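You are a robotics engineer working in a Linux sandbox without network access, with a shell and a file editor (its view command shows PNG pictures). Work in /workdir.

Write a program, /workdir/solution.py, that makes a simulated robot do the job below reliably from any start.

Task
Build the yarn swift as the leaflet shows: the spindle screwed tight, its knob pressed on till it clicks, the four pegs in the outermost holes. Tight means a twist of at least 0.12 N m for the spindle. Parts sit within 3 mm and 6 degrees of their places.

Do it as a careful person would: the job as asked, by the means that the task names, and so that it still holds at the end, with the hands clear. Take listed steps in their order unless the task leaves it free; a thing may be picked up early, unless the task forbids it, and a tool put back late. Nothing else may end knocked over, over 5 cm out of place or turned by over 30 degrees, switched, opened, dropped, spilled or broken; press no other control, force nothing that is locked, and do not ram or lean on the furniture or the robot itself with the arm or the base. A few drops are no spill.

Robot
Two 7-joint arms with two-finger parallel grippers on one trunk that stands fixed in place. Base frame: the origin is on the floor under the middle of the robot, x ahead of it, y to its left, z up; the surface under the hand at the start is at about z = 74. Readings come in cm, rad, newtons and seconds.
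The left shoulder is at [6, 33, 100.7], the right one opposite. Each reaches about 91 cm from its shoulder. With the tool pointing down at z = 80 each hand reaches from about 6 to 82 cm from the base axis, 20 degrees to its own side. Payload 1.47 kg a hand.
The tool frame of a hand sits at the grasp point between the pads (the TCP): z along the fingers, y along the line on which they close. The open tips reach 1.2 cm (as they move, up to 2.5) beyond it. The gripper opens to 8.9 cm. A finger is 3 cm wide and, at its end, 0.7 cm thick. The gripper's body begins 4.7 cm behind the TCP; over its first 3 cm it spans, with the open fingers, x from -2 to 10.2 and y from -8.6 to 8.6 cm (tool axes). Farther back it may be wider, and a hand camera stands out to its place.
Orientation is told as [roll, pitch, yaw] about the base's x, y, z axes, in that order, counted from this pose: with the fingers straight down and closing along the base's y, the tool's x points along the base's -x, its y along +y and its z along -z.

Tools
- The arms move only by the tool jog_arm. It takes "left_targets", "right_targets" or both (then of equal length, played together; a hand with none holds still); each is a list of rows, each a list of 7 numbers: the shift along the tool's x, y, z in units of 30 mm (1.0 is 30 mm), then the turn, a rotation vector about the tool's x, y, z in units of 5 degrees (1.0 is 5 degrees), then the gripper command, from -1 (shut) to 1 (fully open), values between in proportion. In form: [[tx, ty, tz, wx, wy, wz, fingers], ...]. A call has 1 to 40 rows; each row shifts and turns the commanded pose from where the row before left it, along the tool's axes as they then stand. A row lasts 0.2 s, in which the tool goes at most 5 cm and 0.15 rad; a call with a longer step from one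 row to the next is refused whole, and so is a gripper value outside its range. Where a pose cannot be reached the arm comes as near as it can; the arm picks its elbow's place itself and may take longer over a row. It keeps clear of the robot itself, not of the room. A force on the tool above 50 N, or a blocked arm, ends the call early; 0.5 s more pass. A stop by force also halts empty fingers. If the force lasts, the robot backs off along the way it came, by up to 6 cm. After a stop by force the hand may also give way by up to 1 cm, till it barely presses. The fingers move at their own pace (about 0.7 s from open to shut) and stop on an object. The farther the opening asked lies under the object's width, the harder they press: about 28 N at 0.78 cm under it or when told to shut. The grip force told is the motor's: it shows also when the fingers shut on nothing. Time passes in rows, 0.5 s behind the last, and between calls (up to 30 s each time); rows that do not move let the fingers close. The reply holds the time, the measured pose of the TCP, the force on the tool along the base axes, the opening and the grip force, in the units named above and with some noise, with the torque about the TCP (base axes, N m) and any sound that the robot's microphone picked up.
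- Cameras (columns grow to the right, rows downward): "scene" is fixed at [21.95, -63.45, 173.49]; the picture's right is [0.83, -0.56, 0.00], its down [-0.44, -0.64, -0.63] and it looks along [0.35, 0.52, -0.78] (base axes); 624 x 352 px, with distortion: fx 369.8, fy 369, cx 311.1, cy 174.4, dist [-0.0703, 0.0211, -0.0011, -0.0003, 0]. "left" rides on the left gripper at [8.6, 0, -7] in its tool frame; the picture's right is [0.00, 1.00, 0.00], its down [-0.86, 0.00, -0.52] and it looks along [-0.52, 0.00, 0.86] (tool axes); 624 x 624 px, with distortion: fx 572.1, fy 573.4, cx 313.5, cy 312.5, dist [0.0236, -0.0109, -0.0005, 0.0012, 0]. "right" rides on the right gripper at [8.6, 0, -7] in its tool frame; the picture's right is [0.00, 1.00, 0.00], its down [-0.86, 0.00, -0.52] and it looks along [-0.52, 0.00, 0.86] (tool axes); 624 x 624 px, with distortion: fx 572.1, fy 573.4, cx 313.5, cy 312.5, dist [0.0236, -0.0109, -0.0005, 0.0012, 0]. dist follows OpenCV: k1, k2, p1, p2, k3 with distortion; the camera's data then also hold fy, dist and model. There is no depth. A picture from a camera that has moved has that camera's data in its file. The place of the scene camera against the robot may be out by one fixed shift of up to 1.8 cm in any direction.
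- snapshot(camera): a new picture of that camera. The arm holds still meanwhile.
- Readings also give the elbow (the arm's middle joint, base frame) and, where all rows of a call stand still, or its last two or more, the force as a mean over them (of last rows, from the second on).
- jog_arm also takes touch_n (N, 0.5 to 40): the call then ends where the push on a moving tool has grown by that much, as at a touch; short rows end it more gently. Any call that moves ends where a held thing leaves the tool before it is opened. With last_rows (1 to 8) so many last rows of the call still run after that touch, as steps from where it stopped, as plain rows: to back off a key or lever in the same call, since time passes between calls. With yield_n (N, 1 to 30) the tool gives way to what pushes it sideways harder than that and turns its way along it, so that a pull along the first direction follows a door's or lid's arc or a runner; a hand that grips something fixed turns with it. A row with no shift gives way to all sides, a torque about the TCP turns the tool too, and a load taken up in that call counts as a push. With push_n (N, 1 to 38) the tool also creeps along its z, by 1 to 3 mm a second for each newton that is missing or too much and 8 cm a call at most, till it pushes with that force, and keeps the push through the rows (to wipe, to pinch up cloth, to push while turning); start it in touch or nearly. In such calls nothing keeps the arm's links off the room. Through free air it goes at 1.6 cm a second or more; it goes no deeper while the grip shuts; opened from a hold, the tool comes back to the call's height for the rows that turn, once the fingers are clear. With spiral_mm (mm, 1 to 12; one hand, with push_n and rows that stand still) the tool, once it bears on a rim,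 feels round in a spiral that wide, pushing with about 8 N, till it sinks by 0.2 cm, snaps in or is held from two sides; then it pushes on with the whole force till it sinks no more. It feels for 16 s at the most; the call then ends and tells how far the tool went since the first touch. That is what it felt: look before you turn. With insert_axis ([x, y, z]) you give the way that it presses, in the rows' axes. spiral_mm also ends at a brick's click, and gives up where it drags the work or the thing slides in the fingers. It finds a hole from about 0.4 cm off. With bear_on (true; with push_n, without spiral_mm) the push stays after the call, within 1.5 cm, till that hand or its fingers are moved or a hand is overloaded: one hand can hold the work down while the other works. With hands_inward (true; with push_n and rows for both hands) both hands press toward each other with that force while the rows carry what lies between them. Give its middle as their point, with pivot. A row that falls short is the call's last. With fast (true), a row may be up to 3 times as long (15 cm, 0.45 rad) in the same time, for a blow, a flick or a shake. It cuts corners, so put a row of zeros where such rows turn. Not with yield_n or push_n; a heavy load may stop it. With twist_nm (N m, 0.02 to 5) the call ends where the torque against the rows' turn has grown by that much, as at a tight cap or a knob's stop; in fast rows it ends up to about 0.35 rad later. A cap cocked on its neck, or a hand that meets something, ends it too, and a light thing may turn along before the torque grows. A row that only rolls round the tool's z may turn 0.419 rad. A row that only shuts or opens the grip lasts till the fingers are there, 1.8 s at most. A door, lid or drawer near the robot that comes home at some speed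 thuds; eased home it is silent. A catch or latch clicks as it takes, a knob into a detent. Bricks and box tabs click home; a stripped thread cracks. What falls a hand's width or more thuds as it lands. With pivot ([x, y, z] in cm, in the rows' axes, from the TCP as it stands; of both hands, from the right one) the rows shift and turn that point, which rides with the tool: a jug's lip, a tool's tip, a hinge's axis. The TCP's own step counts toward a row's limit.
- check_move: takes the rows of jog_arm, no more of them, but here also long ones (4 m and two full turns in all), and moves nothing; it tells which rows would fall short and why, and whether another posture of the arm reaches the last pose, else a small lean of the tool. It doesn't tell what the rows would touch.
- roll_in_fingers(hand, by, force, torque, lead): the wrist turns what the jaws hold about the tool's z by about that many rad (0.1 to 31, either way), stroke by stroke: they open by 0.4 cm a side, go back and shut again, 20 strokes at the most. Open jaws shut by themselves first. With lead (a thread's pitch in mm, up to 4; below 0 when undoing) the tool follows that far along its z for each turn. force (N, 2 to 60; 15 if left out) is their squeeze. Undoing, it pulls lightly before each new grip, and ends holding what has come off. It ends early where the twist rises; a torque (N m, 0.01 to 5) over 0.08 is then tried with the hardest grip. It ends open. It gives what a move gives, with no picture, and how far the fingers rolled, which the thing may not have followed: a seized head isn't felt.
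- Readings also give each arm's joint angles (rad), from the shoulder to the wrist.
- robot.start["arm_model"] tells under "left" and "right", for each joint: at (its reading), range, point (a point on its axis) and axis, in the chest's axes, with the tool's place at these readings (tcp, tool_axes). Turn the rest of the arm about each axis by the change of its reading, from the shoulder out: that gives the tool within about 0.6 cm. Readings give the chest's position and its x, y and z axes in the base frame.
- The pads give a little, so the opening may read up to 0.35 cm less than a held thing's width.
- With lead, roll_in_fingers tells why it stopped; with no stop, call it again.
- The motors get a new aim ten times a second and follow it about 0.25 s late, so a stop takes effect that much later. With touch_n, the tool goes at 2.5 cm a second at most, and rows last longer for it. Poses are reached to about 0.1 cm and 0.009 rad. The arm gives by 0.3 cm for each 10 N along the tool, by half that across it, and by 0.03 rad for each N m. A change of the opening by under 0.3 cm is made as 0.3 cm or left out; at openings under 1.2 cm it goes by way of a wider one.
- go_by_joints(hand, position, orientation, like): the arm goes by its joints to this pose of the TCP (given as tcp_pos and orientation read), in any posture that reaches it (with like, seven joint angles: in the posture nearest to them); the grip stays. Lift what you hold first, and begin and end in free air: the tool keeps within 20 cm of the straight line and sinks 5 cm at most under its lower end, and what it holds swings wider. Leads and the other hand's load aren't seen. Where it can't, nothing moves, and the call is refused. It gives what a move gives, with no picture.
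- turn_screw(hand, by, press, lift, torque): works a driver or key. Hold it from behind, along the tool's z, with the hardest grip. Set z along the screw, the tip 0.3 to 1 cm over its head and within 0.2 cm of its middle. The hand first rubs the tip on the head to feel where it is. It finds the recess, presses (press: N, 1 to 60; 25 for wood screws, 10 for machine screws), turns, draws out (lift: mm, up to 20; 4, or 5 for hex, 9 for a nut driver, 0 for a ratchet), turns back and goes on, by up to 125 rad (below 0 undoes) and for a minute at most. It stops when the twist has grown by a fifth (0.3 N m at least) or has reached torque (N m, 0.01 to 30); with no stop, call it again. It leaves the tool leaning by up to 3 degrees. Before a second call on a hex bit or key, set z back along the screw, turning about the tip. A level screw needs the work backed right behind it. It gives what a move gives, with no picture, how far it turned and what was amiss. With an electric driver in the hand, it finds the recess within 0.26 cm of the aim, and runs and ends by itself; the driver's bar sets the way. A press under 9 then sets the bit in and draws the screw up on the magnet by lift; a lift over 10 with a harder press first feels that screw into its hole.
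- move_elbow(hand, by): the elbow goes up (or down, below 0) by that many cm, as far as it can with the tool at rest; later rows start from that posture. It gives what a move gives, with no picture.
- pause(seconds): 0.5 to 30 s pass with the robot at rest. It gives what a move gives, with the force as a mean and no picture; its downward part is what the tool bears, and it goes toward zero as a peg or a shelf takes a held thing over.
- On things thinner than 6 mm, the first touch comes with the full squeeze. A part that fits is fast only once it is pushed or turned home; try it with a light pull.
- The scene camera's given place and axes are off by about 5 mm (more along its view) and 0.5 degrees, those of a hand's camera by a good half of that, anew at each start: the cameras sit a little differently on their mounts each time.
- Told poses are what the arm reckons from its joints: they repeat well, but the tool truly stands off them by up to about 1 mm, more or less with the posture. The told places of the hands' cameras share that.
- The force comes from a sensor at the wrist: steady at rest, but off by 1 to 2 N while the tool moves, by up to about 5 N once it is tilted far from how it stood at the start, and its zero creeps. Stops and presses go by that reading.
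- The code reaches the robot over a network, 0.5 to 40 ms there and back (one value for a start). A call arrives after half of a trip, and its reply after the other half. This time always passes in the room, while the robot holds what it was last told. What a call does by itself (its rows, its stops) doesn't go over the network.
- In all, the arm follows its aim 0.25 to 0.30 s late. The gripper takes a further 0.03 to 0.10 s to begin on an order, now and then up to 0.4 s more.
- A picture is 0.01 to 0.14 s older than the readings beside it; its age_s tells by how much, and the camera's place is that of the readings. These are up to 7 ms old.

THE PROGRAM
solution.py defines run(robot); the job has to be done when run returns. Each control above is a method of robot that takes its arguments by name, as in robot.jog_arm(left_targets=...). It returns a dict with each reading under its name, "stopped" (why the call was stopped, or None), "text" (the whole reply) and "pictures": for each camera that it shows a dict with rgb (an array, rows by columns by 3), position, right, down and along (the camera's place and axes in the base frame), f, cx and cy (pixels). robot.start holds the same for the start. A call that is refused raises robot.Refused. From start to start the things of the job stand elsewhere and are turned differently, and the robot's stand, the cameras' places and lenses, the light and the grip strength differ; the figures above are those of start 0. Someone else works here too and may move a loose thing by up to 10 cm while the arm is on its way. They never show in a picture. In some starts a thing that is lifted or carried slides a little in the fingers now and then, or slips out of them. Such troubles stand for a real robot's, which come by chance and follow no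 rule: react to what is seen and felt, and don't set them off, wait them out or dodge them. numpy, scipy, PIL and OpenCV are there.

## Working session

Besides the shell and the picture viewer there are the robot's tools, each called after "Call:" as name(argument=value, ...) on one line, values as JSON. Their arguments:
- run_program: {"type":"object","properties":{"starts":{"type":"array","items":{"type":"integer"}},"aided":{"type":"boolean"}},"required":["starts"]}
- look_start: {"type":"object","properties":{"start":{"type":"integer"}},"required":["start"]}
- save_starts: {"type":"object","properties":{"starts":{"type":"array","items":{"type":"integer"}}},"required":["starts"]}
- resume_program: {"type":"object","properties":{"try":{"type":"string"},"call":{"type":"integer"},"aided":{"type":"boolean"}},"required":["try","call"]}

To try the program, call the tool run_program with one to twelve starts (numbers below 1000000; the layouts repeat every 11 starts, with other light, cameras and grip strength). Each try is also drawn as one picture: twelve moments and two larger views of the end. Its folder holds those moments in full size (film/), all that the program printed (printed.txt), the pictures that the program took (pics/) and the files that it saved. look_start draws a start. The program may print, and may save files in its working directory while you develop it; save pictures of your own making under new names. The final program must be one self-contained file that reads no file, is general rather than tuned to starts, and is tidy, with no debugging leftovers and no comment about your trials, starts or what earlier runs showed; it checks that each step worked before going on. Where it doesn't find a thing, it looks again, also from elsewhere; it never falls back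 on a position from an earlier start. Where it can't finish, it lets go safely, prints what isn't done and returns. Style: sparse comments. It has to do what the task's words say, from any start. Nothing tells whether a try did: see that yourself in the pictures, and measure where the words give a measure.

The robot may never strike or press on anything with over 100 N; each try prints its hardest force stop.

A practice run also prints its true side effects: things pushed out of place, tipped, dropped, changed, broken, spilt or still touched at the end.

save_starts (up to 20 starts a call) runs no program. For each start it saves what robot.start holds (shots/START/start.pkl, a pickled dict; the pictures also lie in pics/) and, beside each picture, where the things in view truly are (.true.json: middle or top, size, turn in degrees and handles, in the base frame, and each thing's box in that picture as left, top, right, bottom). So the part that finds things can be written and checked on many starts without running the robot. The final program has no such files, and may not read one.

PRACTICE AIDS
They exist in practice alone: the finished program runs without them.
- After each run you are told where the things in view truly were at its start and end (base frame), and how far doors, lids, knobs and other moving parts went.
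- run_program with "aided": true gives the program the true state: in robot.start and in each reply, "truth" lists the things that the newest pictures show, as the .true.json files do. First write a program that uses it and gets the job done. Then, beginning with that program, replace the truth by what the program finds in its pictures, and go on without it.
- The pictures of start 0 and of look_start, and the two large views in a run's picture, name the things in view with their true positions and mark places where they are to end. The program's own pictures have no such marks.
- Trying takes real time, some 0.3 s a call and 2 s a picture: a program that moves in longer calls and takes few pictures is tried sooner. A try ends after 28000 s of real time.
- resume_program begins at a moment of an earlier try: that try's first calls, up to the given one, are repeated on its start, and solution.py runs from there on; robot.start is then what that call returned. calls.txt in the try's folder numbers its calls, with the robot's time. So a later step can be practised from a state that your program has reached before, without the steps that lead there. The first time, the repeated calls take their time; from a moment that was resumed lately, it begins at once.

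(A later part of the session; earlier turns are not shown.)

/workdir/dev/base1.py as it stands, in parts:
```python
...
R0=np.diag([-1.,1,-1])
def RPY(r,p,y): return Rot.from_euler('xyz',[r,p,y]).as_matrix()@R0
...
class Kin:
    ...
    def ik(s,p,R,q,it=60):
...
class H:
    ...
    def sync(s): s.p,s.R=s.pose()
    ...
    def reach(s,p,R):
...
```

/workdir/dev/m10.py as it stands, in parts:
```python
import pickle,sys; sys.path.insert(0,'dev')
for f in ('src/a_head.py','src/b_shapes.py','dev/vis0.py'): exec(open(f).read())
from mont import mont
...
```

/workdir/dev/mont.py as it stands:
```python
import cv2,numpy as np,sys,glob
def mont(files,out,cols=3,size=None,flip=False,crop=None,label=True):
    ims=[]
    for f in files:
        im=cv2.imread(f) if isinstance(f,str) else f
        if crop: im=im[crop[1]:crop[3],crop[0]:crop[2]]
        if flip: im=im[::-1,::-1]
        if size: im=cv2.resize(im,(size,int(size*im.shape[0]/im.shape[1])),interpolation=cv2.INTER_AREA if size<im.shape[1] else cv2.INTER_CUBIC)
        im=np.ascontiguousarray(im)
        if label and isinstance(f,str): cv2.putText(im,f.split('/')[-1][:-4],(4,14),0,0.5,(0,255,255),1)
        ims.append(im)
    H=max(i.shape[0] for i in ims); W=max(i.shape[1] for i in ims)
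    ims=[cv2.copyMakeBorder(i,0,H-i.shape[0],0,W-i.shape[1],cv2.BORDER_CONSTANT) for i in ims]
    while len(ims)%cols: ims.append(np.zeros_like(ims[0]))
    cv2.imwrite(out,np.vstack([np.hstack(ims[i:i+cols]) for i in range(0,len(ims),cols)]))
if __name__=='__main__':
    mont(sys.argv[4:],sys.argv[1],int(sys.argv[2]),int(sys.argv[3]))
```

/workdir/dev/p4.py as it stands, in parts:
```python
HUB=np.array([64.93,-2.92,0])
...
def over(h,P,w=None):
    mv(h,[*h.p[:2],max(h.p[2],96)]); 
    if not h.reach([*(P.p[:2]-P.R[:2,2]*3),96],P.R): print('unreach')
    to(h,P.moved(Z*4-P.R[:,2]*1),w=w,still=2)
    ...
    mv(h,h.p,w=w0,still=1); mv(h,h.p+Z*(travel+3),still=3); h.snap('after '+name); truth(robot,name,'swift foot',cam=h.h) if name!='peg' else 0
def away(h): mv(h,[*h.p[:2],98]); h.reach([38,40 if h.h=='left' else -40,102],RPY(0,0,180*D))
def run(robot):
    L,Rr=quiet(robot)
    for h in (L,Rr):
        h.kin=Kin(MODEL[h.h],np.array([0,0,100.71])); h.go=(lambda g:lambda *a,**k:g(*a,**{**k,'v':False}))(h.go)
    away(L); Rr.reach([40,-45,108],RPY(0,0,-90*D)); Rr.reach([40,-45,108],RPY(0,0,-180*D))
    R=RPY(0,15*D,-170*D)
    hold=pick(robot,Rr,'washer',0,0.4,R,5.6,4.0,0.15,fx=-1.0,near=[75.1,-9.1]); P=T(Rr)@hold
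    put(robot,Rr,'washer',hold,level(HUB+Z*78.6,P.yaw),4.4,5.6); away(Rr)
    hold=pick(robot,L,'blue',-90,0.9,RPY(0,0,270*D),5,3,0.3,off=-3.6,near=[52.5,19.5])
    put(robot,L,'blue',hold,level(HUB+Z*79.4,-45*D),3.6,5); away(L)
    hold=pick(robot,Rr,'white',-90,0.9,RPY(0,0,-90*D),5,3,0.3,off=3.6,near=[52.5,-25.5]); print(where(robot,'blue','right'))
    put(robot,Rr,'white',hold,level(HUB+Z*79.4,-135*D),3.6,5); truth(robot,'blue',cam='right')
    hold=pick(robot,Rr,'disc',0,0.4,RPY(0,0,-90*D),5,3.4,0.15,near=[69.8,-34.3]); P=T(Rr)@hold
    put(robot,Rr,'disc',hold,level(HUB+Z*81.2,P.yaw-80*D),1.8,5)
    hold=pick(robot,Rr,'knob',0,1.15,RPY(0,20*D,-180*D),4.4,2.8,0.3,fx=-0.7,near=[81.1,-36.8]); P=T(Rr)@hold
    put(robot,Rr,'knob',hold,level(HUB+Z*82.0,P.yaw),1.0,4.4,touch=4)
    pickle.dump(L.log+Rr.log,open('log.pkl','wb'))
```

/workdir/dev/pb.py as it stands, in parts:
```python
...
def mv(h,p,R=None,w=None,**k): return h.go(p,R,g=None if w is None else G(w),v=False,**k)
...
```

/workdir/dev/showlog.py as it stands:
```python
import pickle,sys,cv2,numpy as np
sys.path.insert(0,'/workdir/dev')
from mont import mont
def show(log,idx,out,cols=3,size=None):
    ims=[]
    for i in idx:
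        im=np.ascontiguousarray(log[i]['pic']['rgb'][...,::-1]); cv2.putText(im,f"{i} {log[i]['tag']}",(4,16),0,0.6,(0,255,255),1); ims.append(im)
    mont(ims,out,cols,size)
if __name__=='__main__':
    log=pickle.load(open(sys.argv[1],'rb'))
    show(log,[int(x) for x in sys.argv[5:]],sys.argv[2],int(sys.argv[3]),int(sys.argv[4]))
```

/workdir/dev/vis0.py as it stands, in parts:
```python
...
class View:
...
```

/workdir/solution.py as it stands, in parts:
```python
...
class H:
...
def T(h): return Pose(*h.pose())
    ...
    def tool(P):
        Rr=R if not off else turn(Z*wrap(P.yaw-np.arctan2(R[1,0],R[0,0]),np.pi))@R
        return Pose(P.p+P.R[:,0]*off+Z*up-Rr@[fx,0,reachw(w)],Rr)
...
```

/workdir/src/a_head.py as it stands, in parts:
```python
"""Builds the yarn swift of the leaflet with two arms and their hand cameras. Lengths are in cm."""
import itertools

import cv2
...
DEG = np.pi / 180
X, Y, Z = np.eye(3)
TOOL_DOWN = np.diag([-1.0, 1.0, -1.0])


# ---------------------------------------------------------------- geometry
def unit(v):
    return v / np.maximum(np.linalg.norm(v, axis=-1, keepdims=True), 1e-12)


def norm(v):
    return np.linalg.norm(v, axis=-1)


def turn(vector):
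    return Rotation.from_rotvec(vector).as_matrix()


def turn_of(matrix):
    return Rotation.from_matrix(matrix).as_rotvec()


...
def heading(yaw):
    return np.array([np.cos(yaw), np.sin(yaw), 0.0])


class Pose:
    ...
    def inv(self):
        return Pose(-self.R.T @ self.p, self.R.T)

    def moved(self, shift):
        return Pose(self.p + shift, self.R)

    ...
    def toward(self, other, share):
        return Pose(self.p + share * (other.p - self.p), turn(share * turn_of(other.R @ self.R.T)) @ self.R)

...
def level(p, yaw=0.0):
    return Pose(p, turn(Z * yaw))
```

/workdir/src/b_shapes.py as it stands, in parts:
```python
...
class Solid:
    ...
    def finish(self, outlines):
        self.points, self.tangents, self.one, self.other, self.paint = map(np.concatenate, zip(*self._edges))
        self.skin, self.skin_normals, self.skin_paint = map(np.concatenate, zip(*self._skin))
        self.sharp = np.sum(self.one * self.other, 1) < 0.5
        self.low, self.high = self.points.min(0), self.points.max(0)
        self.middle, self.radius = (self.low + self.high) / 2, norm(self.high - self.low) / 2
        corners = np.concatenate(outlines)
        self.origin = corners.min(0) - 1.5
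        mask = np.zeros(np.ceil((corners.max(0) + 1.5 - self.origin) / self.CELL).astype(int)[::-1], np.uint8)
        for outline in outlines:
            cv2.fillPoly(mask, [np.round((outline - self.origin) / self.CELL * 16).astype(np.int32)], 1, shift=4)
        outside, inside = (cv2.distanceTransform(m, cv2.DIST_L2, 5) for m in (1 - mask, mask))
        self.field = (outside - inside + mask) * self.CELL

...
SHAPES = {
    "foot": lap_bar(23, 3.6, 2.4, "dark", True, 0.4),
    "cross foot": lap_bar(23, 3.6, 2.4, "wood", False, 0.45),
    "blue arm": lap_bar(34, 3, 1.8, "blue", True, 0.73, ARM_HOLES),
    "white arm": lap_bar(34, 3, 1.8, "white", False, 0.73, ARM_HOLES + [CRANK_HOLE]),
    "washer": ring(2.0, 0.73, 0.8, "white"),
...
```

```bash
cd /workdir && mv runs/015_start1/log.pkl data/t.pkl; python3 - <<'E'
import pickle,numpy as np
L=pickle.load(open('/workdir/data/t.pkl','rb'))
for i,l in enumerate(L): print(i,l['tag'],l['hand'],l['pose'][0],l['q'])
import pprint
s=pickle.load(open('/workdir/shots/1/start.pkl','rb')); print(s['arm_model']['right']['range'],s['arm_model']['right']['at'])
E
python3 dev/showlog.py data/t.pkl v/a.png 4 400 0 1 2 3 4 5 6 7 8 9; python3 dev/mont.py v/b.png 4 400 runs/015_start1/film/*.png
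```

```text
0 over blue left [62.38 -0.4  86.15] [ 0.26   0.784  0.422  1.272 -0.333  1.15   3.06 ]
1 after blue left [62.42 -0.32 88.61] [ 0.276  0.754  0.401  1.244 -0.302  1.194  3.042]
2 over washer right [65.39 -3.95 86.45] [-1.859 -1.758  1.164  1.504  1.848  1.714 -0.304]
3 after washer right [65.35 -4.03 92.78] [-1.883 -1.614  1.14   1.436  1.731  1.745 -0.309]
4 over white right [62.35 -5.51 86.09] [-1.902 -1.452  1.438  1.365  1.478  1.726 -0.929]
5 after white right [62.31 -5.49 91.38] [-1.934 -1.361  1.407  1.293  1.408  1.785 -0.906]
6 over disc right [64.88 -3.07 86.18] [-2.014 -1.422  1.491  1.154  1.47   1.703 -0.213]
7 after disc right [64.88 -3.11 89.93] [-2.039 -1.36   1.473  1.105  1.428  1.747 -0.199]
8 over knob right [64.78 -2.89 86.29] [-1.693 -1.538  1.44   1.585  1.58   1.361 -0.129]
9 after knob right [64.79 -2.93 90.09] [-1.707 -1.478  1.401  1.555  1.52   1.403 -0.122]
[[-3.05433, 3.05433], [-2.02458, 2.05949], [-3.05433, 3.05433], [-0.05236, 3.15905], [-3.05433, 3.05433], [-1.65806, 3.10669], [-3.05433, 3.05433]] [-0.99222, -0.27192, 0.13247, 2.10888, 0.03334, 1.2973, 2.27643]
```

View /workdir/v/a.png

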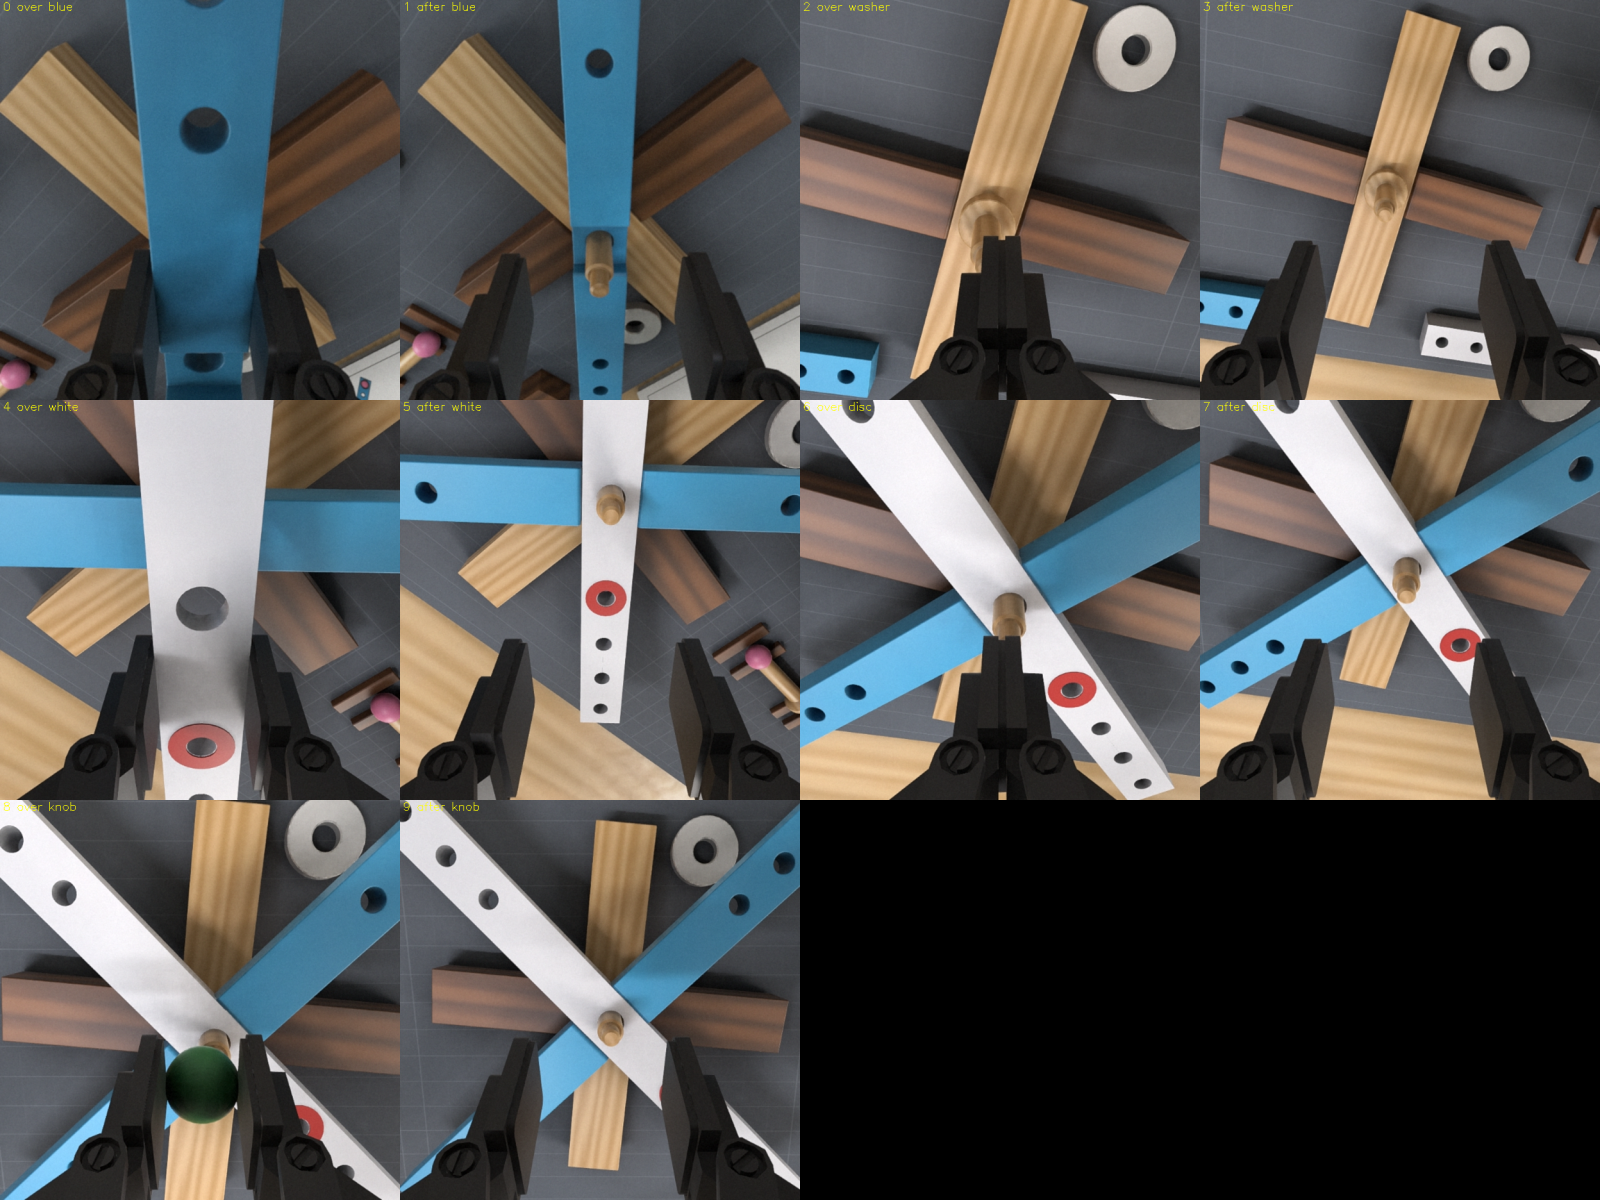

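View /workdir/v/b.png

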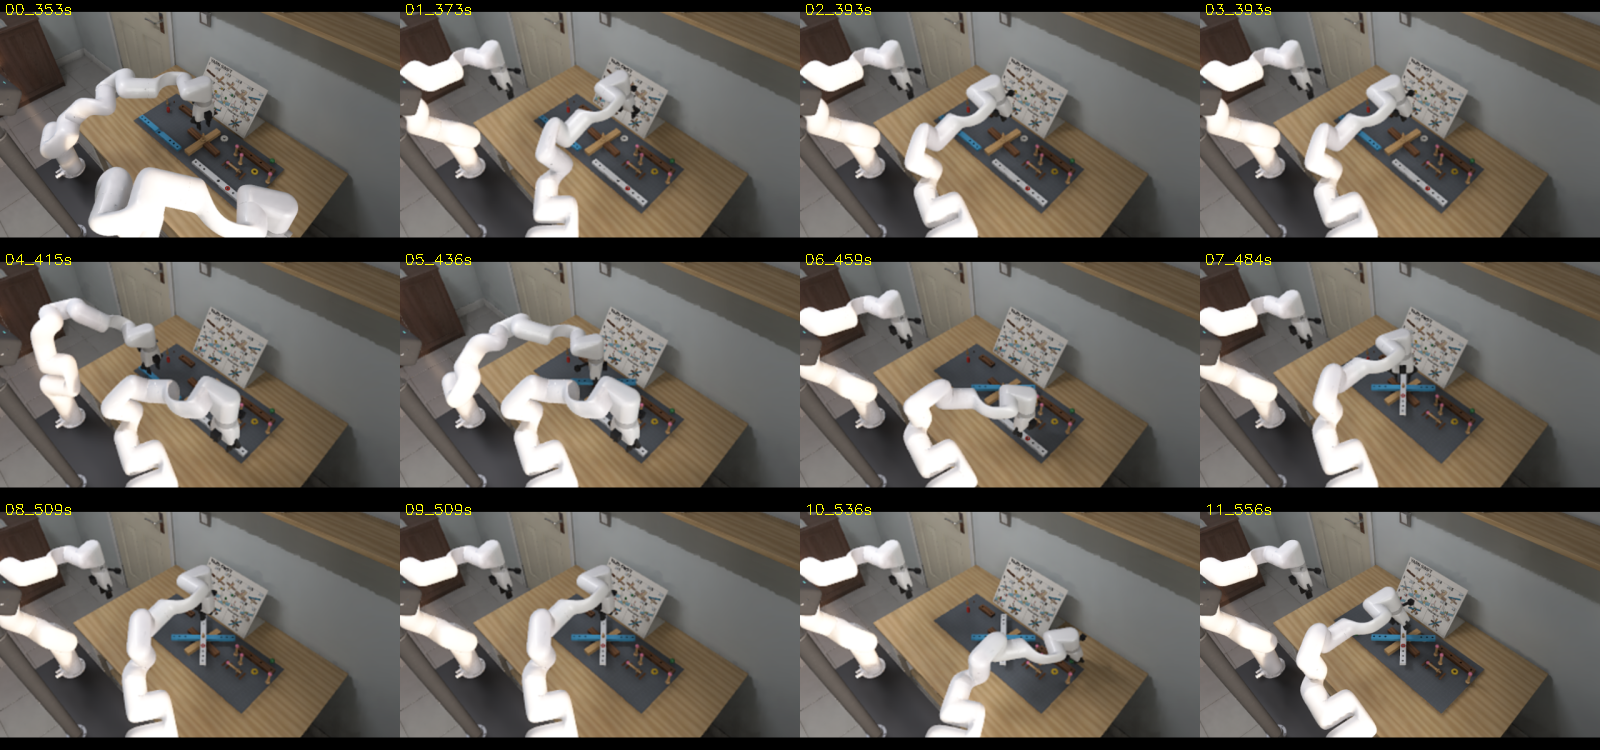

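```bash
cd /workdir
python3 - <<'E'
s=open('/workdir/dev/p4.py').read()
s=s.replace("def away(h):","""def natural(h,p,R):
    sh=np.array([6,33 if h.h=='left' else -33]); hd=np.arctan2(p[1]-sh[1],p[0]-sh[0])*(-1 if h.h=='left' else 1)
    q,e=h.kin.ik(np.array(p,float),R,np.array([[hd,.5,0,1.5,0,1.1,a] for a in(-2,0,2)])); q=q[np.argmin(e+0.001*np.abs(q[:,2]))]
    h.last=h.r.go_by_joints(hand=h.h,position=[float(x) for x in p],orientation=[float(x) for x in Rot.from_matrix(R@R0).as_euler('xyz')],like=[float(x) for x in q]); h.sync(); print('nat',q,h.q)
def away(h):""")
s=s.replace("Rr.reach([40,-45,108],RPY(0,0,-90*D)); Rr.reach([40,-45,108],RPY(0,0,-180*D))","natural(Rr,[50,-35,105],RPY(0,0,-180*D))")
s=s.replace("    if not h.reach([*(P.p[:2]-P.R[:2,2]*3),96],P.R): print('unreach')","    mv(h,[*(P.p[:2]-P.R[:2,2]*3),94],P.R)")
s=s.replace("h.reach([38,40 if h.h=='left' else -40,102],RPY(0,0,180*D))","mv(h,[45,40 if h.h=='left' else -40,102],RPY(0,0,180*D))")
s=s.replace("RPY(0,0,270*D),5,3,0.3,off=-3.6","RPY(0,0,90*D),5,3,0.3,off=3.6").replace("level(HUB+Z*79.4,-45*D)","level(HUB+Z*79.4,135*D)")
s=s.replace("    pickle.dump","    print(L.q,Rr.q)\n    pickle.dump")
open('/workdir/dev/p4.py','w').write(s)
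E
cat src/a_head.py dev/base1.py dev/pb.py dev/model1.py dev/p4.py > solution.py
```

```text
(no output)
```

Call:
resume_program(try="013_start1", call=173, aided=true)

```text
start 1: the program ran to its end; ended at 544 s after 160 calls; force stops 0; side effects: none; picture: runs/016_start1/film.png
truly, at the start (base frame, cm): cross foot middle [62.5, 25.0, 76.1], turned -90.0 degrees; glide washer middle [75.1, -9.1, 75.3], turned -67.0 degrees; blue swift arm middle [52.5, 19.5, 75.8], turned -90.0 degrees; white swift arm middle [52.5, -25.5, 75.8], turned -90.0 degrees; hub disc middle [69.8, -34.3, 75.3], turned -147.0 degrees; skein peg middle [70.6, -21.2, 79.7], turned 99.0 degrees; skein peg middle [64.0, -25.3, 76.1], turned -1.0 degrees; skein peg middle [68.0, -26.3, 79.7], turned -89.0 degrees; skein peg middle [68.9, -42.8, 79.7], turned -48.0 degrees; crank pin middle [70.7, 33.8, 78.0], turned -105.0 degrees; crank grip middle [67.2, 28.8, 76.7], turned 107.0 degrees; spindle middle [71.4, 6.6, 76.1], turned -176.0 degrees; spindle knob middle [81.1, -36.8, 76.1], turned -1.0 degrees; swift foot middle [65.0, -3.0, 76.1], turned -90.0 degrees; swift work board middle [65.0, -3.0, 75.4], turned -90.0 degrees
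truly, at the end (base frame, cm): cross foot middle [65.0, -3.0, 76.1], turned 175.0 degrees; glide washer middle [74.9, -9.3, 75.3], turned -67.0 degrees; blue swift arm middle [65.1, -3.0, 79.4], turned 133.0 degrees; white swift arm middle [65.1, -2.9, 79.4], turned -137.0 degrees; hub disc middle [65.6, -5.8, 80.7], turned 139.0 degrees; skein peg middle [70.6, -21.2, 79.7], turned 99.0 degrees; skein peg middle [64.0, -25.3, 76.1], turned -1.0 degrees; skein peg middle [68.0, -26.3, 79.7], turned -89.0 degrees; skein peg middle [68.9, -42.8, 79.7], turned -48.0 degrees; crank pin middle [70.7, 33.8, 78.0], turned -105.0 degrees; spindle middle [65.1, -3.0, 79.2], turned 80.0 degrees; spindle knob middle [64.9, -5.8, 82.2], turned 9.0 degrees; swift foot middle [65.1, -3.0, 76.1], turned -95.0 degrees; swift work board middle [65.0, -3.0, 75.4], turned -90.0 degrees; swift leaflet middle [93.4, 4.5, 87.3], turned -91.0 degrees
nat [-0.05 -0.13  0.    1.95  0.    1.33 -0.05] [-0.1  -0.14  0.04  1.95  0.01  1.32 -0.05]
pick washer [75.61 -9.02 78.36] F [-3.9, -1.6, 11.3] T [0.03, 0.06, -0.01] w 0.0 17.9  []
  T glide washer [74.9, -9.3, 75.3] -67.0 0 
put washer [65.46 -2.89 85.97] F [-0.4, -0.6, 0.5] T [0.05, 0.01, 0.01] w 0.0 17.3 stopped in row 5 (right hand): the force on the tool changed by as much as was asked; the  []
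   short by [ 0.02 -0.05  3.91]
  T glide washer [74.9, -9.3, 75.3] -67.0 0 
  T swift foot [65.1, -3.0, 76.1] -95.0 0 
pick blue [52.51 15.92 77.77] F [0.5, 0.7, 0.8] T [-0.09, 0.01, 0.01] w 3.0 24.0  []
  T blue swift arm [64.9, -2.9, 84.2] 135.0 0 
put blue [62.39 -0.38 84.89] F [0.0, 0.6, 0.1] T [-0.05, 0.02, 0.0] w 3.0 24.1 stopped in row 6 (left hand): the force on the tool changed by as much as was asked; the c []
   short by [-0.    0.02  2.62]
  T blue swift arm [65.1, -3.0, 79.4] 135.0 0 
  T swift foot [65.1, -3.0, 76.1] -95.0 0 
pick white [ 52.52 -29.11  77.73] F [-0.2, -0.3, 0.4] T [0.01, -0.07, -0.05] w 3.0 23.5  []
[(array([65.1, -3. , 79.4]), 2.356194490192345)]
  T white swift arm [65.3, -3.0, 91.2] -135.0 1 
put white [62.59 -5.53 92.96] F [-3.6, -5.9, 2.1] T [0.85, -0.47, 0.03] w 3.0 24.3  []
   short by [ 0.2  -0.04 10.73]
  T white swift arm [65.1, -2.9, 79.4] -137.0 0 
  T swift foot [65.1, -3.0, 76.1] -95.0 0 
  T blue swift arm [65.1, -3.0, 79.4] 133.0 0 
pick disc [ 69.79 -34.24  77.53] F [0.1, -0.1, 0.3] T [0.03, 0.02, -0.01] w 3.4 23.2  []
  T hub disc [65.6, -5.6, 92.1] 138.0 3 
put disc [65.59 -5.65 94.03] F [0.1, -1.3, 0.2] T [0.16, -0.01, 0.02] w 3.4 23.6 stopped in row 4 (right hand): the force on the tool changed by as much as was asked (hand []
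   short by [ 0.6  -2.75 10.2 ]
  T hub disc [65.6, -5.4, 80.7] 134.0 1 
  T swift foot [65.1, -3.0, 76.1] -95.0 0 
pick knob [ 80.84 -36.83  77.94] F [0.3, -0.8, 0.8] T [0.09, 0.01, 0.02] w 2.64 23.4  []
  T spindle knob [64.7, -5.0, 92.1] -1.0 2 
put knob [64.46 -4.91 93.96] F [4.6, -9.8, 0.1] T [1.45, 0.7, 0.28] w 2.64 23.8  []
   short by [-0.21 -1.96  8.97]
  T spindle knob [64.9, -5.8, 82.2] 9.0 1 
  T swift foot [65.1, -3.0, 76.1] -95.0 0 
[-0.13  1.33  1.89  1.1  -1.49  1.96 -3.06] [ 0.74  0.39 -0.3   1.64 -0.07  0.82  0.53]
```

```bash
cd /workdir
cat > src/c_world.py <<'E'


# ---------------------------------------------------------------- things and room

class Trouble(Exception):
    """A step did not go as planned; the message tells what was seen or felt."""


class Thing:
    def __init__(self, kind, pose, loose=True):
        self.kind, self.shape, self.pose, self.loose = kind, SHAPES[kind], pose, loose

    def at(self, pose):
        return Thing(self.kind, pose, self.loose)

    @property
    def middle(self):
        return self.pose(self.shape.middle)


def clearance(centres, radii, things, cap=2.0):
    """The least gap between each set of balls (centres [..., ball, 3]) and the things or the table."""
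    radii = np.broadcast_to(radii, centres.shape[:-1])
    gap = np.minimum(centres[..., 2] - TABLE - radii, cap)
    flat = centres.reshape(-1, 3)
    low, high = flat.min(0) - radii.max() - cap, flat.max(0) + radii.max() + cap
    for thing in things:
        box = thing.pose(thing.shape.corners)
        if (box.min(0) > high).any() or (box.max(0) < low).any():
            continue
        near = centres[..., 2] - radii - box[:, 2].max() < gap
        local = thing.pose.local(centres[near])
        gap[near] = np.minimum(gap[near], thing.shape.distance(local) - radii[near])
    return gap.min(-1)


def finger_reach(width):
    """How far the fingertips stand beyond the TCP."""
    return np.sqrt(5.5 ** 2 - (width / 2 - 0.9) ** 2) - 2.94


@functools.lru_cache(None)
def hand_balls(width):
    """Balls (x, y, z, radius) that cover the hand in the tool frame; the fingers' come first."""
    y, z = width / 2, finger_reach(width)
    finger = [(x, y + 0.35, z - back, 0.35) for x in (-1.22, -0.6, 0, 0.6, 1.22) for back in np.arange(0.33, 4, 0.57)]
    finger += [(x, y + 0.95, z - back, 0.45) for x in (-0.4, 0.4) for back in (1.4, 2.1, 2.8, 3.5, 4.2)]
    hinge = np.array([y + 1.0, z - 4.8])
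    knuckle = np.array([np.interp(width, [0, 4.4, 8.9], at) for at in ([4.7, 6.4, 8.0], [-4.3, -5.3, -6.8])])
    finger += [(x, *(hinge + share * ([2.0, -6.8] - hinge)), 0.7) for x in (-0.9, 0.9) for share in (0, 0.4)]
    finger += [(0, *(hinge + share * (knuckle - hinge)), 1.1) for share in (0.4, 0.7, 1)]
    body = [(x, y, -6.1, 1.7) for x in (-1.1, 1.1) for y in (-4.1, -2, 0, 2, 4.1)]
    body += [(0, y, -9.6, 3.5) for y in (-2.7, 0, 2.7)] + [(0, y, -13.8, 4.2) for y in (-1.9, 1.9)]
    body += [(0, 0, z, 4.7) for z in (-17.5, -21.5, -25.5)]
    body += [(9.0, 0, -8.1, 2.7), (6.3, 0, -10.0, 1.4), (4.5, 0, -11.2, 1.4), (-4.3, 0, -10.2, 2.9)]
    finger = np.array(finger)
    return np.concatenate([finger, finger * [1, -1, 1, 1], body])


def placed(balls, p, R):
    """The centres of balls that ride with many tool poses."""
    return p[:, None] + balls[..., :3] @ R.transpose(0, 2, 1)


def stack(poses):
    return np.array([pose.p for pose in poses]), np.array([pose.R for pose in poses])


def line(start, end, step=1.0, step_turn=0.08):
    distance, twist = start.gap(end)
    count = int(max(1, np.ceil(distance / step), np.ceil(twist / step_turn)))
    return [start.toward(end, (i + 1) / count) for i in range(count)]
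E
cat > src/d_arm.py <<'E'


# ---------------------------------------------------------------- arms

class Chain:
    """The kinematics of one arm, for many postures at once."""

    def __init__(self, model, chest):
        self.at = np.array(model["at"])
        self.low, self.high = np.array(model["range"]).T + [[0.12], [-0.12]]
        self.low[3] = 0.72
        self.points, self.axes = chest(model["point"]), unit(np.array(model["axis"])) @ chest.R.T
        self.tool = chest @ Pose(model["tcp"], turn(turn_of(np.array(model["tool_axes"]).T)))
        self.cross = np.array([np.cross(np.eye(3), axis) for axis in self.axes])
        self.shoulder = self.points[1]

    def forward(self, q):
        R, shift, points, axes = np.tile(np.eye(3), (len(q), 1, 1)), 0, [], []
        for change, point, axis, cross in zip((q - self.at).T[..., None, None], self.points, self.axes, self.cross):
            points.append(R @ point + shift)
            axes.append(R @ axis)
            R = R @ (np.eye(3) + np.sin(change) * cross + (1 - np.cos(change)) * (cross @ cross))
            shift = points[-1] - R @ point
        return R @ self.tool.p + shift, R @ self.tool.R, np.stack(points, 1), np.stack(axes, 1)

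    def rough(self, p, R):
        """The wrist's place from the shoulder and the last joint's angle, roughly, with the elbow up."""
        z = R[..., 2]
        back = p - 26.9 * z - self.shoulder
        outward = unit(back * [1, 1, 0]) + 0.2 * Z
        outward = unit(outward - z * np.sum(outward * z, -1, keepdims=True))
        return back - 7.6 * outward, np.arctan2(-np.sum(outward * R[..., 1], -1), np.sum(outward * R[..., 0], -1))

    def solve(self, p, R, seed=None):
        """Elbow-up joint angles for tool poses, and by how much they miss (cm)."""
        wrist, roll = self.rough(p, R)
        q = np.tile([0, 0.6, 0, 1.4, 0, 1.0, 0] if seed is None else seed, (len(p), 1))
        if seed is None:
            q[:, 0], q[:, 6] = np.arctan2(wrist[:, 1], wrist[:, 0]) * np.sign(self.axes[0, 2]), roll * self.roll_sign
        ease = np.array([1, 1, 0.3, 1, 1, 1, 1])
        for _ in range(24):
            q = np.clip(q, self.low, self.high)
            at, frame, points, axes = self.forward(q)
            error = np.hstack([(p - at) / 30, np.cross(frame, R, axis=1).sum(2) / 2])
            J = np.concatenate([np.cross(axes, at[:, None] - points) / 30, axes], 2) * ease[:, None]
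            step = ease * (J @ np.linalg.solve(J.transpose(0, 2, 1) @ J + 0.002 * np.eye(6), error[..., None]))[..., 0]
            q = q + step / np.maximum(1, np.abs(step).max(1, keepdims=True) / 0.4)
        return np.clip(q, self.low, self.high), 30 * norm(error) + 30 * (np.sum(frame * R, (1, 2)) < 2)

    @property
    def roll_sign(self):
        return np.sign(self.axes[6] @ self.tool.axis)

    def link_balls(self, q):
        """The centres of balls of LINK_RADIUS that cover the wrist and the forearm."""
        points = self.forward(q)[2]
        return np.stack([points[:, 5] + share * (points[:, 3] - points[:, 5]) for share in (0, 0.25, 0.5, 1)], 1)


class Arm:
    def __init__(self, cell, name):
        self.cell, self.name, self.side = cell, name, 1 if name == "left" else -1
        start = cell.reading
        chest = Pose(start["chest position"], turn(turn_of(np.array(start["chest axes"]).T)))
        self.chain = Chain(start["arm_model"][name], chest)
        self.opening, self.mount, self.tint = OPEN, CAMERA, np.ones(3)
        self.held = self.hold = None

    def read(self, key):
        return np.array(self.cell.reading[f"{self.name}_{key}"], float)

    @property
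    def pose(self):
        return Pose(self.read("tcp_pos"), Rotation.from_euler("xyz", self.read("orientation")).as_matrix() @ TOOL_DOWN)

    @property
    def width(self):
        return round(float(np.clip(self.read("width"), 0, OPEN)), 1)

    def call(self, control, **arguments):
        try:
            self.cell.reading = getattr(self.cell.robot, control)(**arguments)
        except self.cell.robot.Refused as refusal:
            raise Trouble(f"the robot refused {control}: {refusal}") from None
        if self.held:
            self.held.pose = self.pose @ self.hold
        return self.cell.reading["stopped"]

    def rows(self, path, still=0):
        grip = float(np.clip(2 * self.opening / OPEN - 1, -1, 1))
        steps = [a.inv() @ b for a, b in zip([self.pose] + path, path)] + [Pose()] * still
        return [[*map(float, step.p / 3), *map(float, turn_of(step.R) / (5 * DEG)), grip] for step in steps]

    def follow(self, path, still=0, **options):
        """Runs through the poses; returns why it stopped early, if it did."""
        rows, hold = self.rows(path, still), self.held and self.width
        for i in range(0, len(rows), 40):
            stopped = self.call("jog_arm", **{f"{self.name}_targets": rows[i:i + 40]}, **options)
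            if hold and self.width < hold - 0.7:
                kind, self.held = self.held.kind, None
                raise Trouble(f"the {kind} left the fingers")
            if stopped:
                return stopped
            aim = path[min(i + 39, len(path) - 1)] if path else self.pose
            if "push_n" not in options and self.pose.gap(aim) @ np.array([1, 10]) > 1.6:
                raise Trouble(f"the {self.name} arm fell short of its way")
        return None

    def run(self, path, still=0):
        stopped = self.follow(path, still)
        if stopped:
            raise Trouble(stopped)

    def feel(self, goal, force=4.0, step=0.4):
        """Goes straight to the goal; returns whether a touch ended the way."""
        return bool(self.follow(line(self.pose, goal, step, 0.04), touch_n=force))

    def settle(self, goal, within=0.04):
        for _ in range(4):
            self.run(line(self.pose, goal, 1.5), still=2)
            distance, twist = self.pose.gap(goal)
            if distance < within and twist < 0.006:
                break

    def fingers(self, opening):
        self.opening = opening
        return self.follow([], still=2)

    def balls(self, width=None):
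        balls = hand_balls(self.width if width is None else width)
        if self.held:
            own = self.held.shape.balls
            balls = np.concatenate([balls, np.c_[self.hold(own[:, :3]), own[:, 3]]])
        return balls

    def room(self, path, things, width=None, cap=2.0):
        balls = self.balls(width)
        return clearance(placed(balls, *stack(path)), balls[:, 3], things, cap)

    def reaches(self, poses, things=()):
        q, miss = self.chain.solve(*stack(poses))
        return (miss < 0.1) & (clearance(self.chain.link_balls(q), LINK_RADIUS, things) > 0)

    def way(self, goal, things, width):
        """A free way to the goal: up as far as needed, across by the joints, and down."""
        start, chain = self.pose, self.chain
        wanted = np.minimum(self.room([start, goal], things, width) - 0.15, 1.5)
        direct = line(start, goal, 1.0)
        if start.gap(goal) @ np.array([1, 30]) < 20 and self.reaches(direct).all():
            if self.room(direct, things, width).min() > wanted.min():
                return line(start, goal, 2.5)
        now = self.read("joint angles")
        for height in np.arange(min(start.p[2], goal.p[2]) + 1, 116, 2.5):
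            up, down = (pose.moved(Z * max(height - pose.p[2], 0)) for pose in (start, goal))
            a = chain.solve(*stack([up]), seed=now)[0][0]
            b = chain.solve(*stack([down]), seed=chain.solve(*stack([goal]))[0][0])[0][0]
            q = a + np.linspace(0, 1, int(np.abs(b - a).max() / 0.02) + 2)[:, None] * (b - a)
            across = [Pose(p, R) for p, R in zip(*chain.forward(q)[:2])]
            rise, fall = line(start, across[0]), line(across[-1], goal)
            if (self.room(across, things, width).min() > 1.5 and self.room(rise, things, width).min() > wanted[0]
                    and self.room(fall, things, width).min() > wanted[1]
                    and clearance(chain.link_balls(q), LINK_RADIUS, things).min() > 0):
                pace = 2.5 if self.held else 3.5
                return (line(start, across[0], 2.0) + thin(across, pace) + line(across[-1], goal, 2.0))
        raise Trouble(f"no free way for the {self.name} hand")

    def travel(self, goal, opening=None):
        """Goes to a pose in free air and comes to rest there."""
        self.cell.make_way_for(self)
        self.glide(goal, opening)

    def glide(self, goal, opening=None):
        things = [thing for thing in self.cell.things if thing is not self.held]
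        if opening is not None and not self.held:
            if self.room([self.pose], things, round(opening, 1))[0] > 0.5:
                self.opening = opening
        width = self.width if self.held else round(max(self.opening, self.width), 1)
        self.run(self.way(goal, things, width), still=3)
        if opening is not None and abs(opening - self.opening) > 0.05 and not self.held:
            self.fingers(opening)
        elbow = self.chain.forward(self.chain.solve(*stack([goal]))[0])[2][0, 3]
        if norm(self.read("elbow") - elbow) > 8 and self.read("elbow")[2] < elbow[2] - 1:
            self.call("move_elbow", hand=self.name, by=float(elbow[2] - self.read("elbow")[2]))
            self.run(line(self.pose, goal), still=3)

    def jump(self, goal):
        """Goes by the joints into the elbow-up posture at a pose high above the table."""
        self.call("go_by_joints", hand=self.name, position=goal.p.tolist(),
                  orientation=Rotation.from_matrix(goal.R @ TOOL_DOWN).as_euler("xyz").tolist(),
                  like=self.chain.solve(*stack([goal]))[0][0].tolist())

    @property
    def rest(self):
        return Pose([50, 58 * self.side, 103], tool_axes(np.pi + 0.5 * self.side))

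    def snapshot(self):
        picture = self.cell.robot.snapshot(camera=self.name)["pictures"][self.name]
        return View(picture, self.pose, self.mount, self.width, self.tint)


def tool_axes(yaw, lean=0.0):
    return turn(Z * yaw) @ turn(Y * lean) @ TOOL_DOWN


def thin(path, step):
    """As few of the poses as make rows of the given pace."""
    kept = [path[0]]
    for pose, following in zip(path[1:], path[2:]):
        distance, twist = kept[-1].gap(following)
        if distance > step or twist > 0.04 * step:
            kept.append(pose)
    return kept[1:] + path[-1:]
E
python3 - <<'E'
import re
s=open('src/a_head.py').read()
s=s.replace("import itertools\n","import functools\nimport itertools\n")
s=s.replace("TOOL_DOWN = np.diag([-1.0, 1.0, -1.0])\n","TOOL_DOWN = np.diag([-1.0, 1.0, -1.0])\nTABLE, OPEN, LINK_RADIUS = 74.0, 8.9, 6.0\n")
s+='''

CAMERA = Pose([8.64, 0, -7], turn(-Y * np.arcsin(0.51716)) @ turn(Z * np.pi / 2))
'''
open('src/a_head.py','w').write(s)
s=open('src/b_shapes.py').read()
s=s.replace("        corners = np.concatenate(outlines)\n","        self.corners = np.array(list(itertools.product(*zip(self.low, self.high))))\n        corners = np.concatenate(outlines)\n")
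open('src/b_shapes.py','w').write(s)
E
cat > dev/t1.py <<'E'
import pickle,glob,time
for f in sorted(glob.glob('src/[a-d]_*.py')): exec(open(f).read())
np.set_printoptions(precision=2,suppress=True,linewidth=170)
print(CAMERA.R.T)
s=pickle.load(open('shots/1/start.pkl','rb'))
class C: reading=s
for n in('left','right'):
    a=Arm(C,n); c=a.chain; print(c.shoulder,c.axes[0],c.roll_sign, c.tool.local(c.points[5]), c.forward(a.read('joint angles')[None])[2][0,3],a.read('elbow'),a.pose.p,c.tool.p)
    P=[a.rest]+[Pose([x,y*a.side,z],tool_axes(yaw*DEG,l*DEG)) for x,y,z,yaw,l in((65,3,80,180,0),(65,3,80,90,0),(65,3,80,270,0),(65,-3,80,180,0),(75,-3,78,180,30),(75,3,78,180,55),(65,3,82,90,55),(65,3,82,270,-50),(65,3,82,0,-30),(65,3,82,30,-50),(45,20,78,180,55),(85,30,78,180,40))]
    t=time.time(); q,m=c.solve(*stack(P)); w,r=c.rough(*stack(P)); print(np.c_[q,m,norm(w),norm(c.forward(q)[2][:,5]-c.shoulder),r],time.time()-t)
E
python3 dev/t1.py
```

```text
[[ 0.    1.    0.  ]
 [-0.86  0.   -0.52]
 [-0.52  0.    0.86]]
[  5.98  33.01 100.69] [ 0.  0. -1.] -1.0 [  6.84   3.32 -24.68] [  4.06  36.28 130.21] [  4.1   36.32 130.2 ] [ 42.54  18.12 101.92] [ 42.54  18.14 101.9 ]
[[-0.52  0.09  0.    1.75  0.    1.3  -0.02  0.   52.   50.77  0.02]
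 [ 0.47  0.85  0.    1.28 -0.    1.01  0.47  0.   58.94 58.73 -0.47]
 [ 0.47  0.85  0.    1.28 -0.    1.01 -1.1   0.   58.94 58.74  1.1 ]
 [ 0.47  0.85  0.    1.28 -0.    1.02  2.04  0.   58.94 58.74 -2.04]
 [ 0.55  0.98  0.    1.03 -0.    1.12  0.55  0.   61.85 61.66 -0.55]
 [ 0.55  1.06 -0.05  1.13 -0.43  0.53  0.86  0.   59.39 60.61 -0.58]
 [ 0.63  0.95 -0.29  1.4  -1.77  0.22  2.23  0.   51.79 57.01 -0.69]
 [ 0.15  0.77  0.1   1.57  1.17  0.96 -2.15  0.   52.32 54.08  1.33]
 [ 0.18  0.75  0.1   1.58  1.08  0.91  1.07  0.   52.39 54.05 -1.82]
 [ 0.56  0.6  -0.08  1.81 -0.65  0.33 -2.06  0.   47.7  49.43  2.55]
 [ 0.75  0.71 -0.1   1.66 -1.17  0.81 -1.07  0.   50.38 52.6   1.9 ]
 [ 0.54  0.13 -0.07  2.73 -2.55  0.71  2.93  0.85 19.71 25.99 -0.78]
 [ 0.05  1.04 -0.03  1.33 -0.09  0.08  0.13  0.   56.41 58.06 -0.05]] 0.008593320846557617
[  6.   -32.99 100.69] [0. 0. 1.] 1.0 [  4.93   5.78 -24.68] [  5.02 -30.22 130.31] [  5.01 -30.21 130.3 ] [ 32.65 -62.91 104.07] [ 32.66 -62.91 104.06]
[[-0.52  0.09 -0.    1.75  0.    1.3  -0.02  0.   51.99 50.78 -0.02]
 [ 0.47  0.85 -0.    1.28  0.    1.01  0.47  0.   58.91 58.72  0.47]
 [ 0.47  0.85 -0.    1.28  0.    1.01  2.04  0.   58.91 58.72  2.04]
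 [ 0.47  0.85 -0.    1.28  0.    1.01 -1.1   0.   58.91 58.72 -1.1 ]
 [ 0.55  0.98 -0.    1.04  0.    1.12  0.55  0.   61.82 61.64  0.55]
 [ 0.55  1.06 -0.05  1.13 -0.43  0.53  0.86  0.   59.36 60.59  0.58]
 [ 0.63  0.95 -0.29  1.4  -1.77  0.22  2.24  0.   51.75 56.99  0.69]
 [ 0.64  1.94 -0.27  0.72 -2.53  2.18 -0.63 42.68 72.51 64.06  1.85]
 [ 0.46  1.94 -0.28  0.72 -2.56  2.18 -2.93 49.78 71.31 64.06 -1.23]
 [ 0.56  0.6  -0.08  1.82 -0.65  0.33 -2.06  0.   47.66 49.41 -2.55]
 [ 0.26  0.67  0.24  2.09  0.09 -0.47  2.9   0.   41.34 43.31  3.04]
 [ 0.54  0.13 -0.07  2.73 -2.55  0.71  2.93  0.86 19.69 25.95  0.78]
 [ 0.05  1.04 -0.03  1.33 -0.09  0.08  0.13  0.   56.38 58.04  0.05]] 0.006178140640258789
```

```bash
cd /workdir && sed -i 's/back = p - 26.9 \* z/back = p - 24.7 * z/' src/d_arm.py && cat > dev/p5.py <<'E'
import pickle
class View:
    def __init__(s,picture,tool,mount,width,tint): s.d=dict(pic=picture,tool=(tool.p,tool.R),width=width)
class Cell:
    def __init__(s,robot):
        s.robot,s.reading,s.things=robot,robot.start,[]
        s.arms=[Arm(s,n) for n in('left','right')]
    def make_way_for(s,a): pass
def aimed(target,distance,R): return Pose(np.array(target)-R@CAMERA([0,0,distance]),R)
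def run(robot):
    c=Cell(robot); log=[]
    def snap(a,tag):
        r=robot.snapshot(camera=a.name); w=float(a.read('width'))
        log.append(dict(pic=r['pictures'][a.name],tool=(a.pose.p,a.pose.R),width=w,hand=a.name,tag=tag,truth=r.get('truth'),q=a.read('joint angles'),clock=c.reading['clock']))
    for a in c.arms: a.jump(a.rest)
    for a in c.arms:
        for k,(x,y) in enumerate(((70,50),(70,28),(70,6),(45,6),(45,28),(45,50))):
            a.travel(aimed([x,y*a.side,75],42,tool_axes(np.pi,(25 if x>50 else 10)*DEG)),OPEN); a.follow([],2)
            snap(a,'survey')
            if k==0:
                for w in (6.6,4.4,2.2):
                    a.fingers(w); snap(a,'fingers')
        a.travel(a.rest)
    for l in log: l['pic']=dict(l['pic'],rgb=cv2.imencode('.png',l['pic']['rgb'])[1])
    pickle.dump(log,open('log.pkl','wb'))
E
cat src/[a-d]_*.py dev/p5.py > solution.py; df -h /workdir | tail -1
```

```text
/dev/vda        252G  2.4G   79G   3% /
```

Call:
run_program(starts=[11], aided=true)

```text
start 11: the program ran to its end; ended at 67 s after 52 calls; force stops 0; side effects: none; picture: runs/017_start11/film.png
truly, at the start (base frame, cm): cross foot middle [64.6, 30.6, 76.1], turned 80.0 degrees; glide washer middle [62.8, -19.2, 75.8], turned -37.0 degrees; blue swift arm middle [52.5, 19.5, 75.8], turned -90.0 degrees; white swift arm middle [52.0, -23.1, 75.8], turned 72.0 degrees; hub disc middle [68.7, -31.4, 75.3], turned 74.0 degrees; skein peg middle [78.9, -3.6, 79.7], turned -43.0 degrees; skein peg middle [70.0, -25.3, 79.7], turned 75.0 degrees; skein peg middle [79.0, -29.3, 79.7], turned 5.0 degrees; skein peg middle [68.4, -40.6, 79.7], turned -117.0 degrees; crank pin middle [74.4, 36.6, 78.0], turned 73.0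 degrees; crank grip middle [78.8, 40.9, 75.8], turned 77.0 degrees; spindle middle [71.0, 9.8, 76.2], turned -13.0 degrees; spindle knob middle [62.5, -48.7, 75.2], turned 168.0 degrees; swift foot middle [65.0, -3.0, 76.1], turned -90.0 degrees; swift work board middle [65.0, -3.0, 75.4], turned -90.0 degrees
truly, at the end (base frame, cm): cross foot middle [64.6, 30.6, 76.1], turned 80.0 degrees; glide washer middle [62.8, -19.2, 75.8], turned -37.0 degrees; blue swift arm middle [52.5, 19.5, 75.8], turned -90.0 degrees; white swift arm middle [52.0, -23.1, 75.8], turned 72.0 degrees; hub disc middle [68.7, -31.4, 75.3], turned 74.0 degrees; skein peg middle [70.0, -25.3, 79.7], turned 75.0 degrees; skein peg middle [79.0, -29.3, 79.7], turned 5.0 degrees; skein peg middle [68.4, -40.6, 79.7], turned -117.0 degrees; crank pin middle [74.4, 36.6, 78.0], turned 73.0 degrees; crank grip middle [78.8, 40.9, 75.8], turned 77.0 degrees; spindle knob middle [62.5, -48.7, 75.2], turned 168.0 degrees
```

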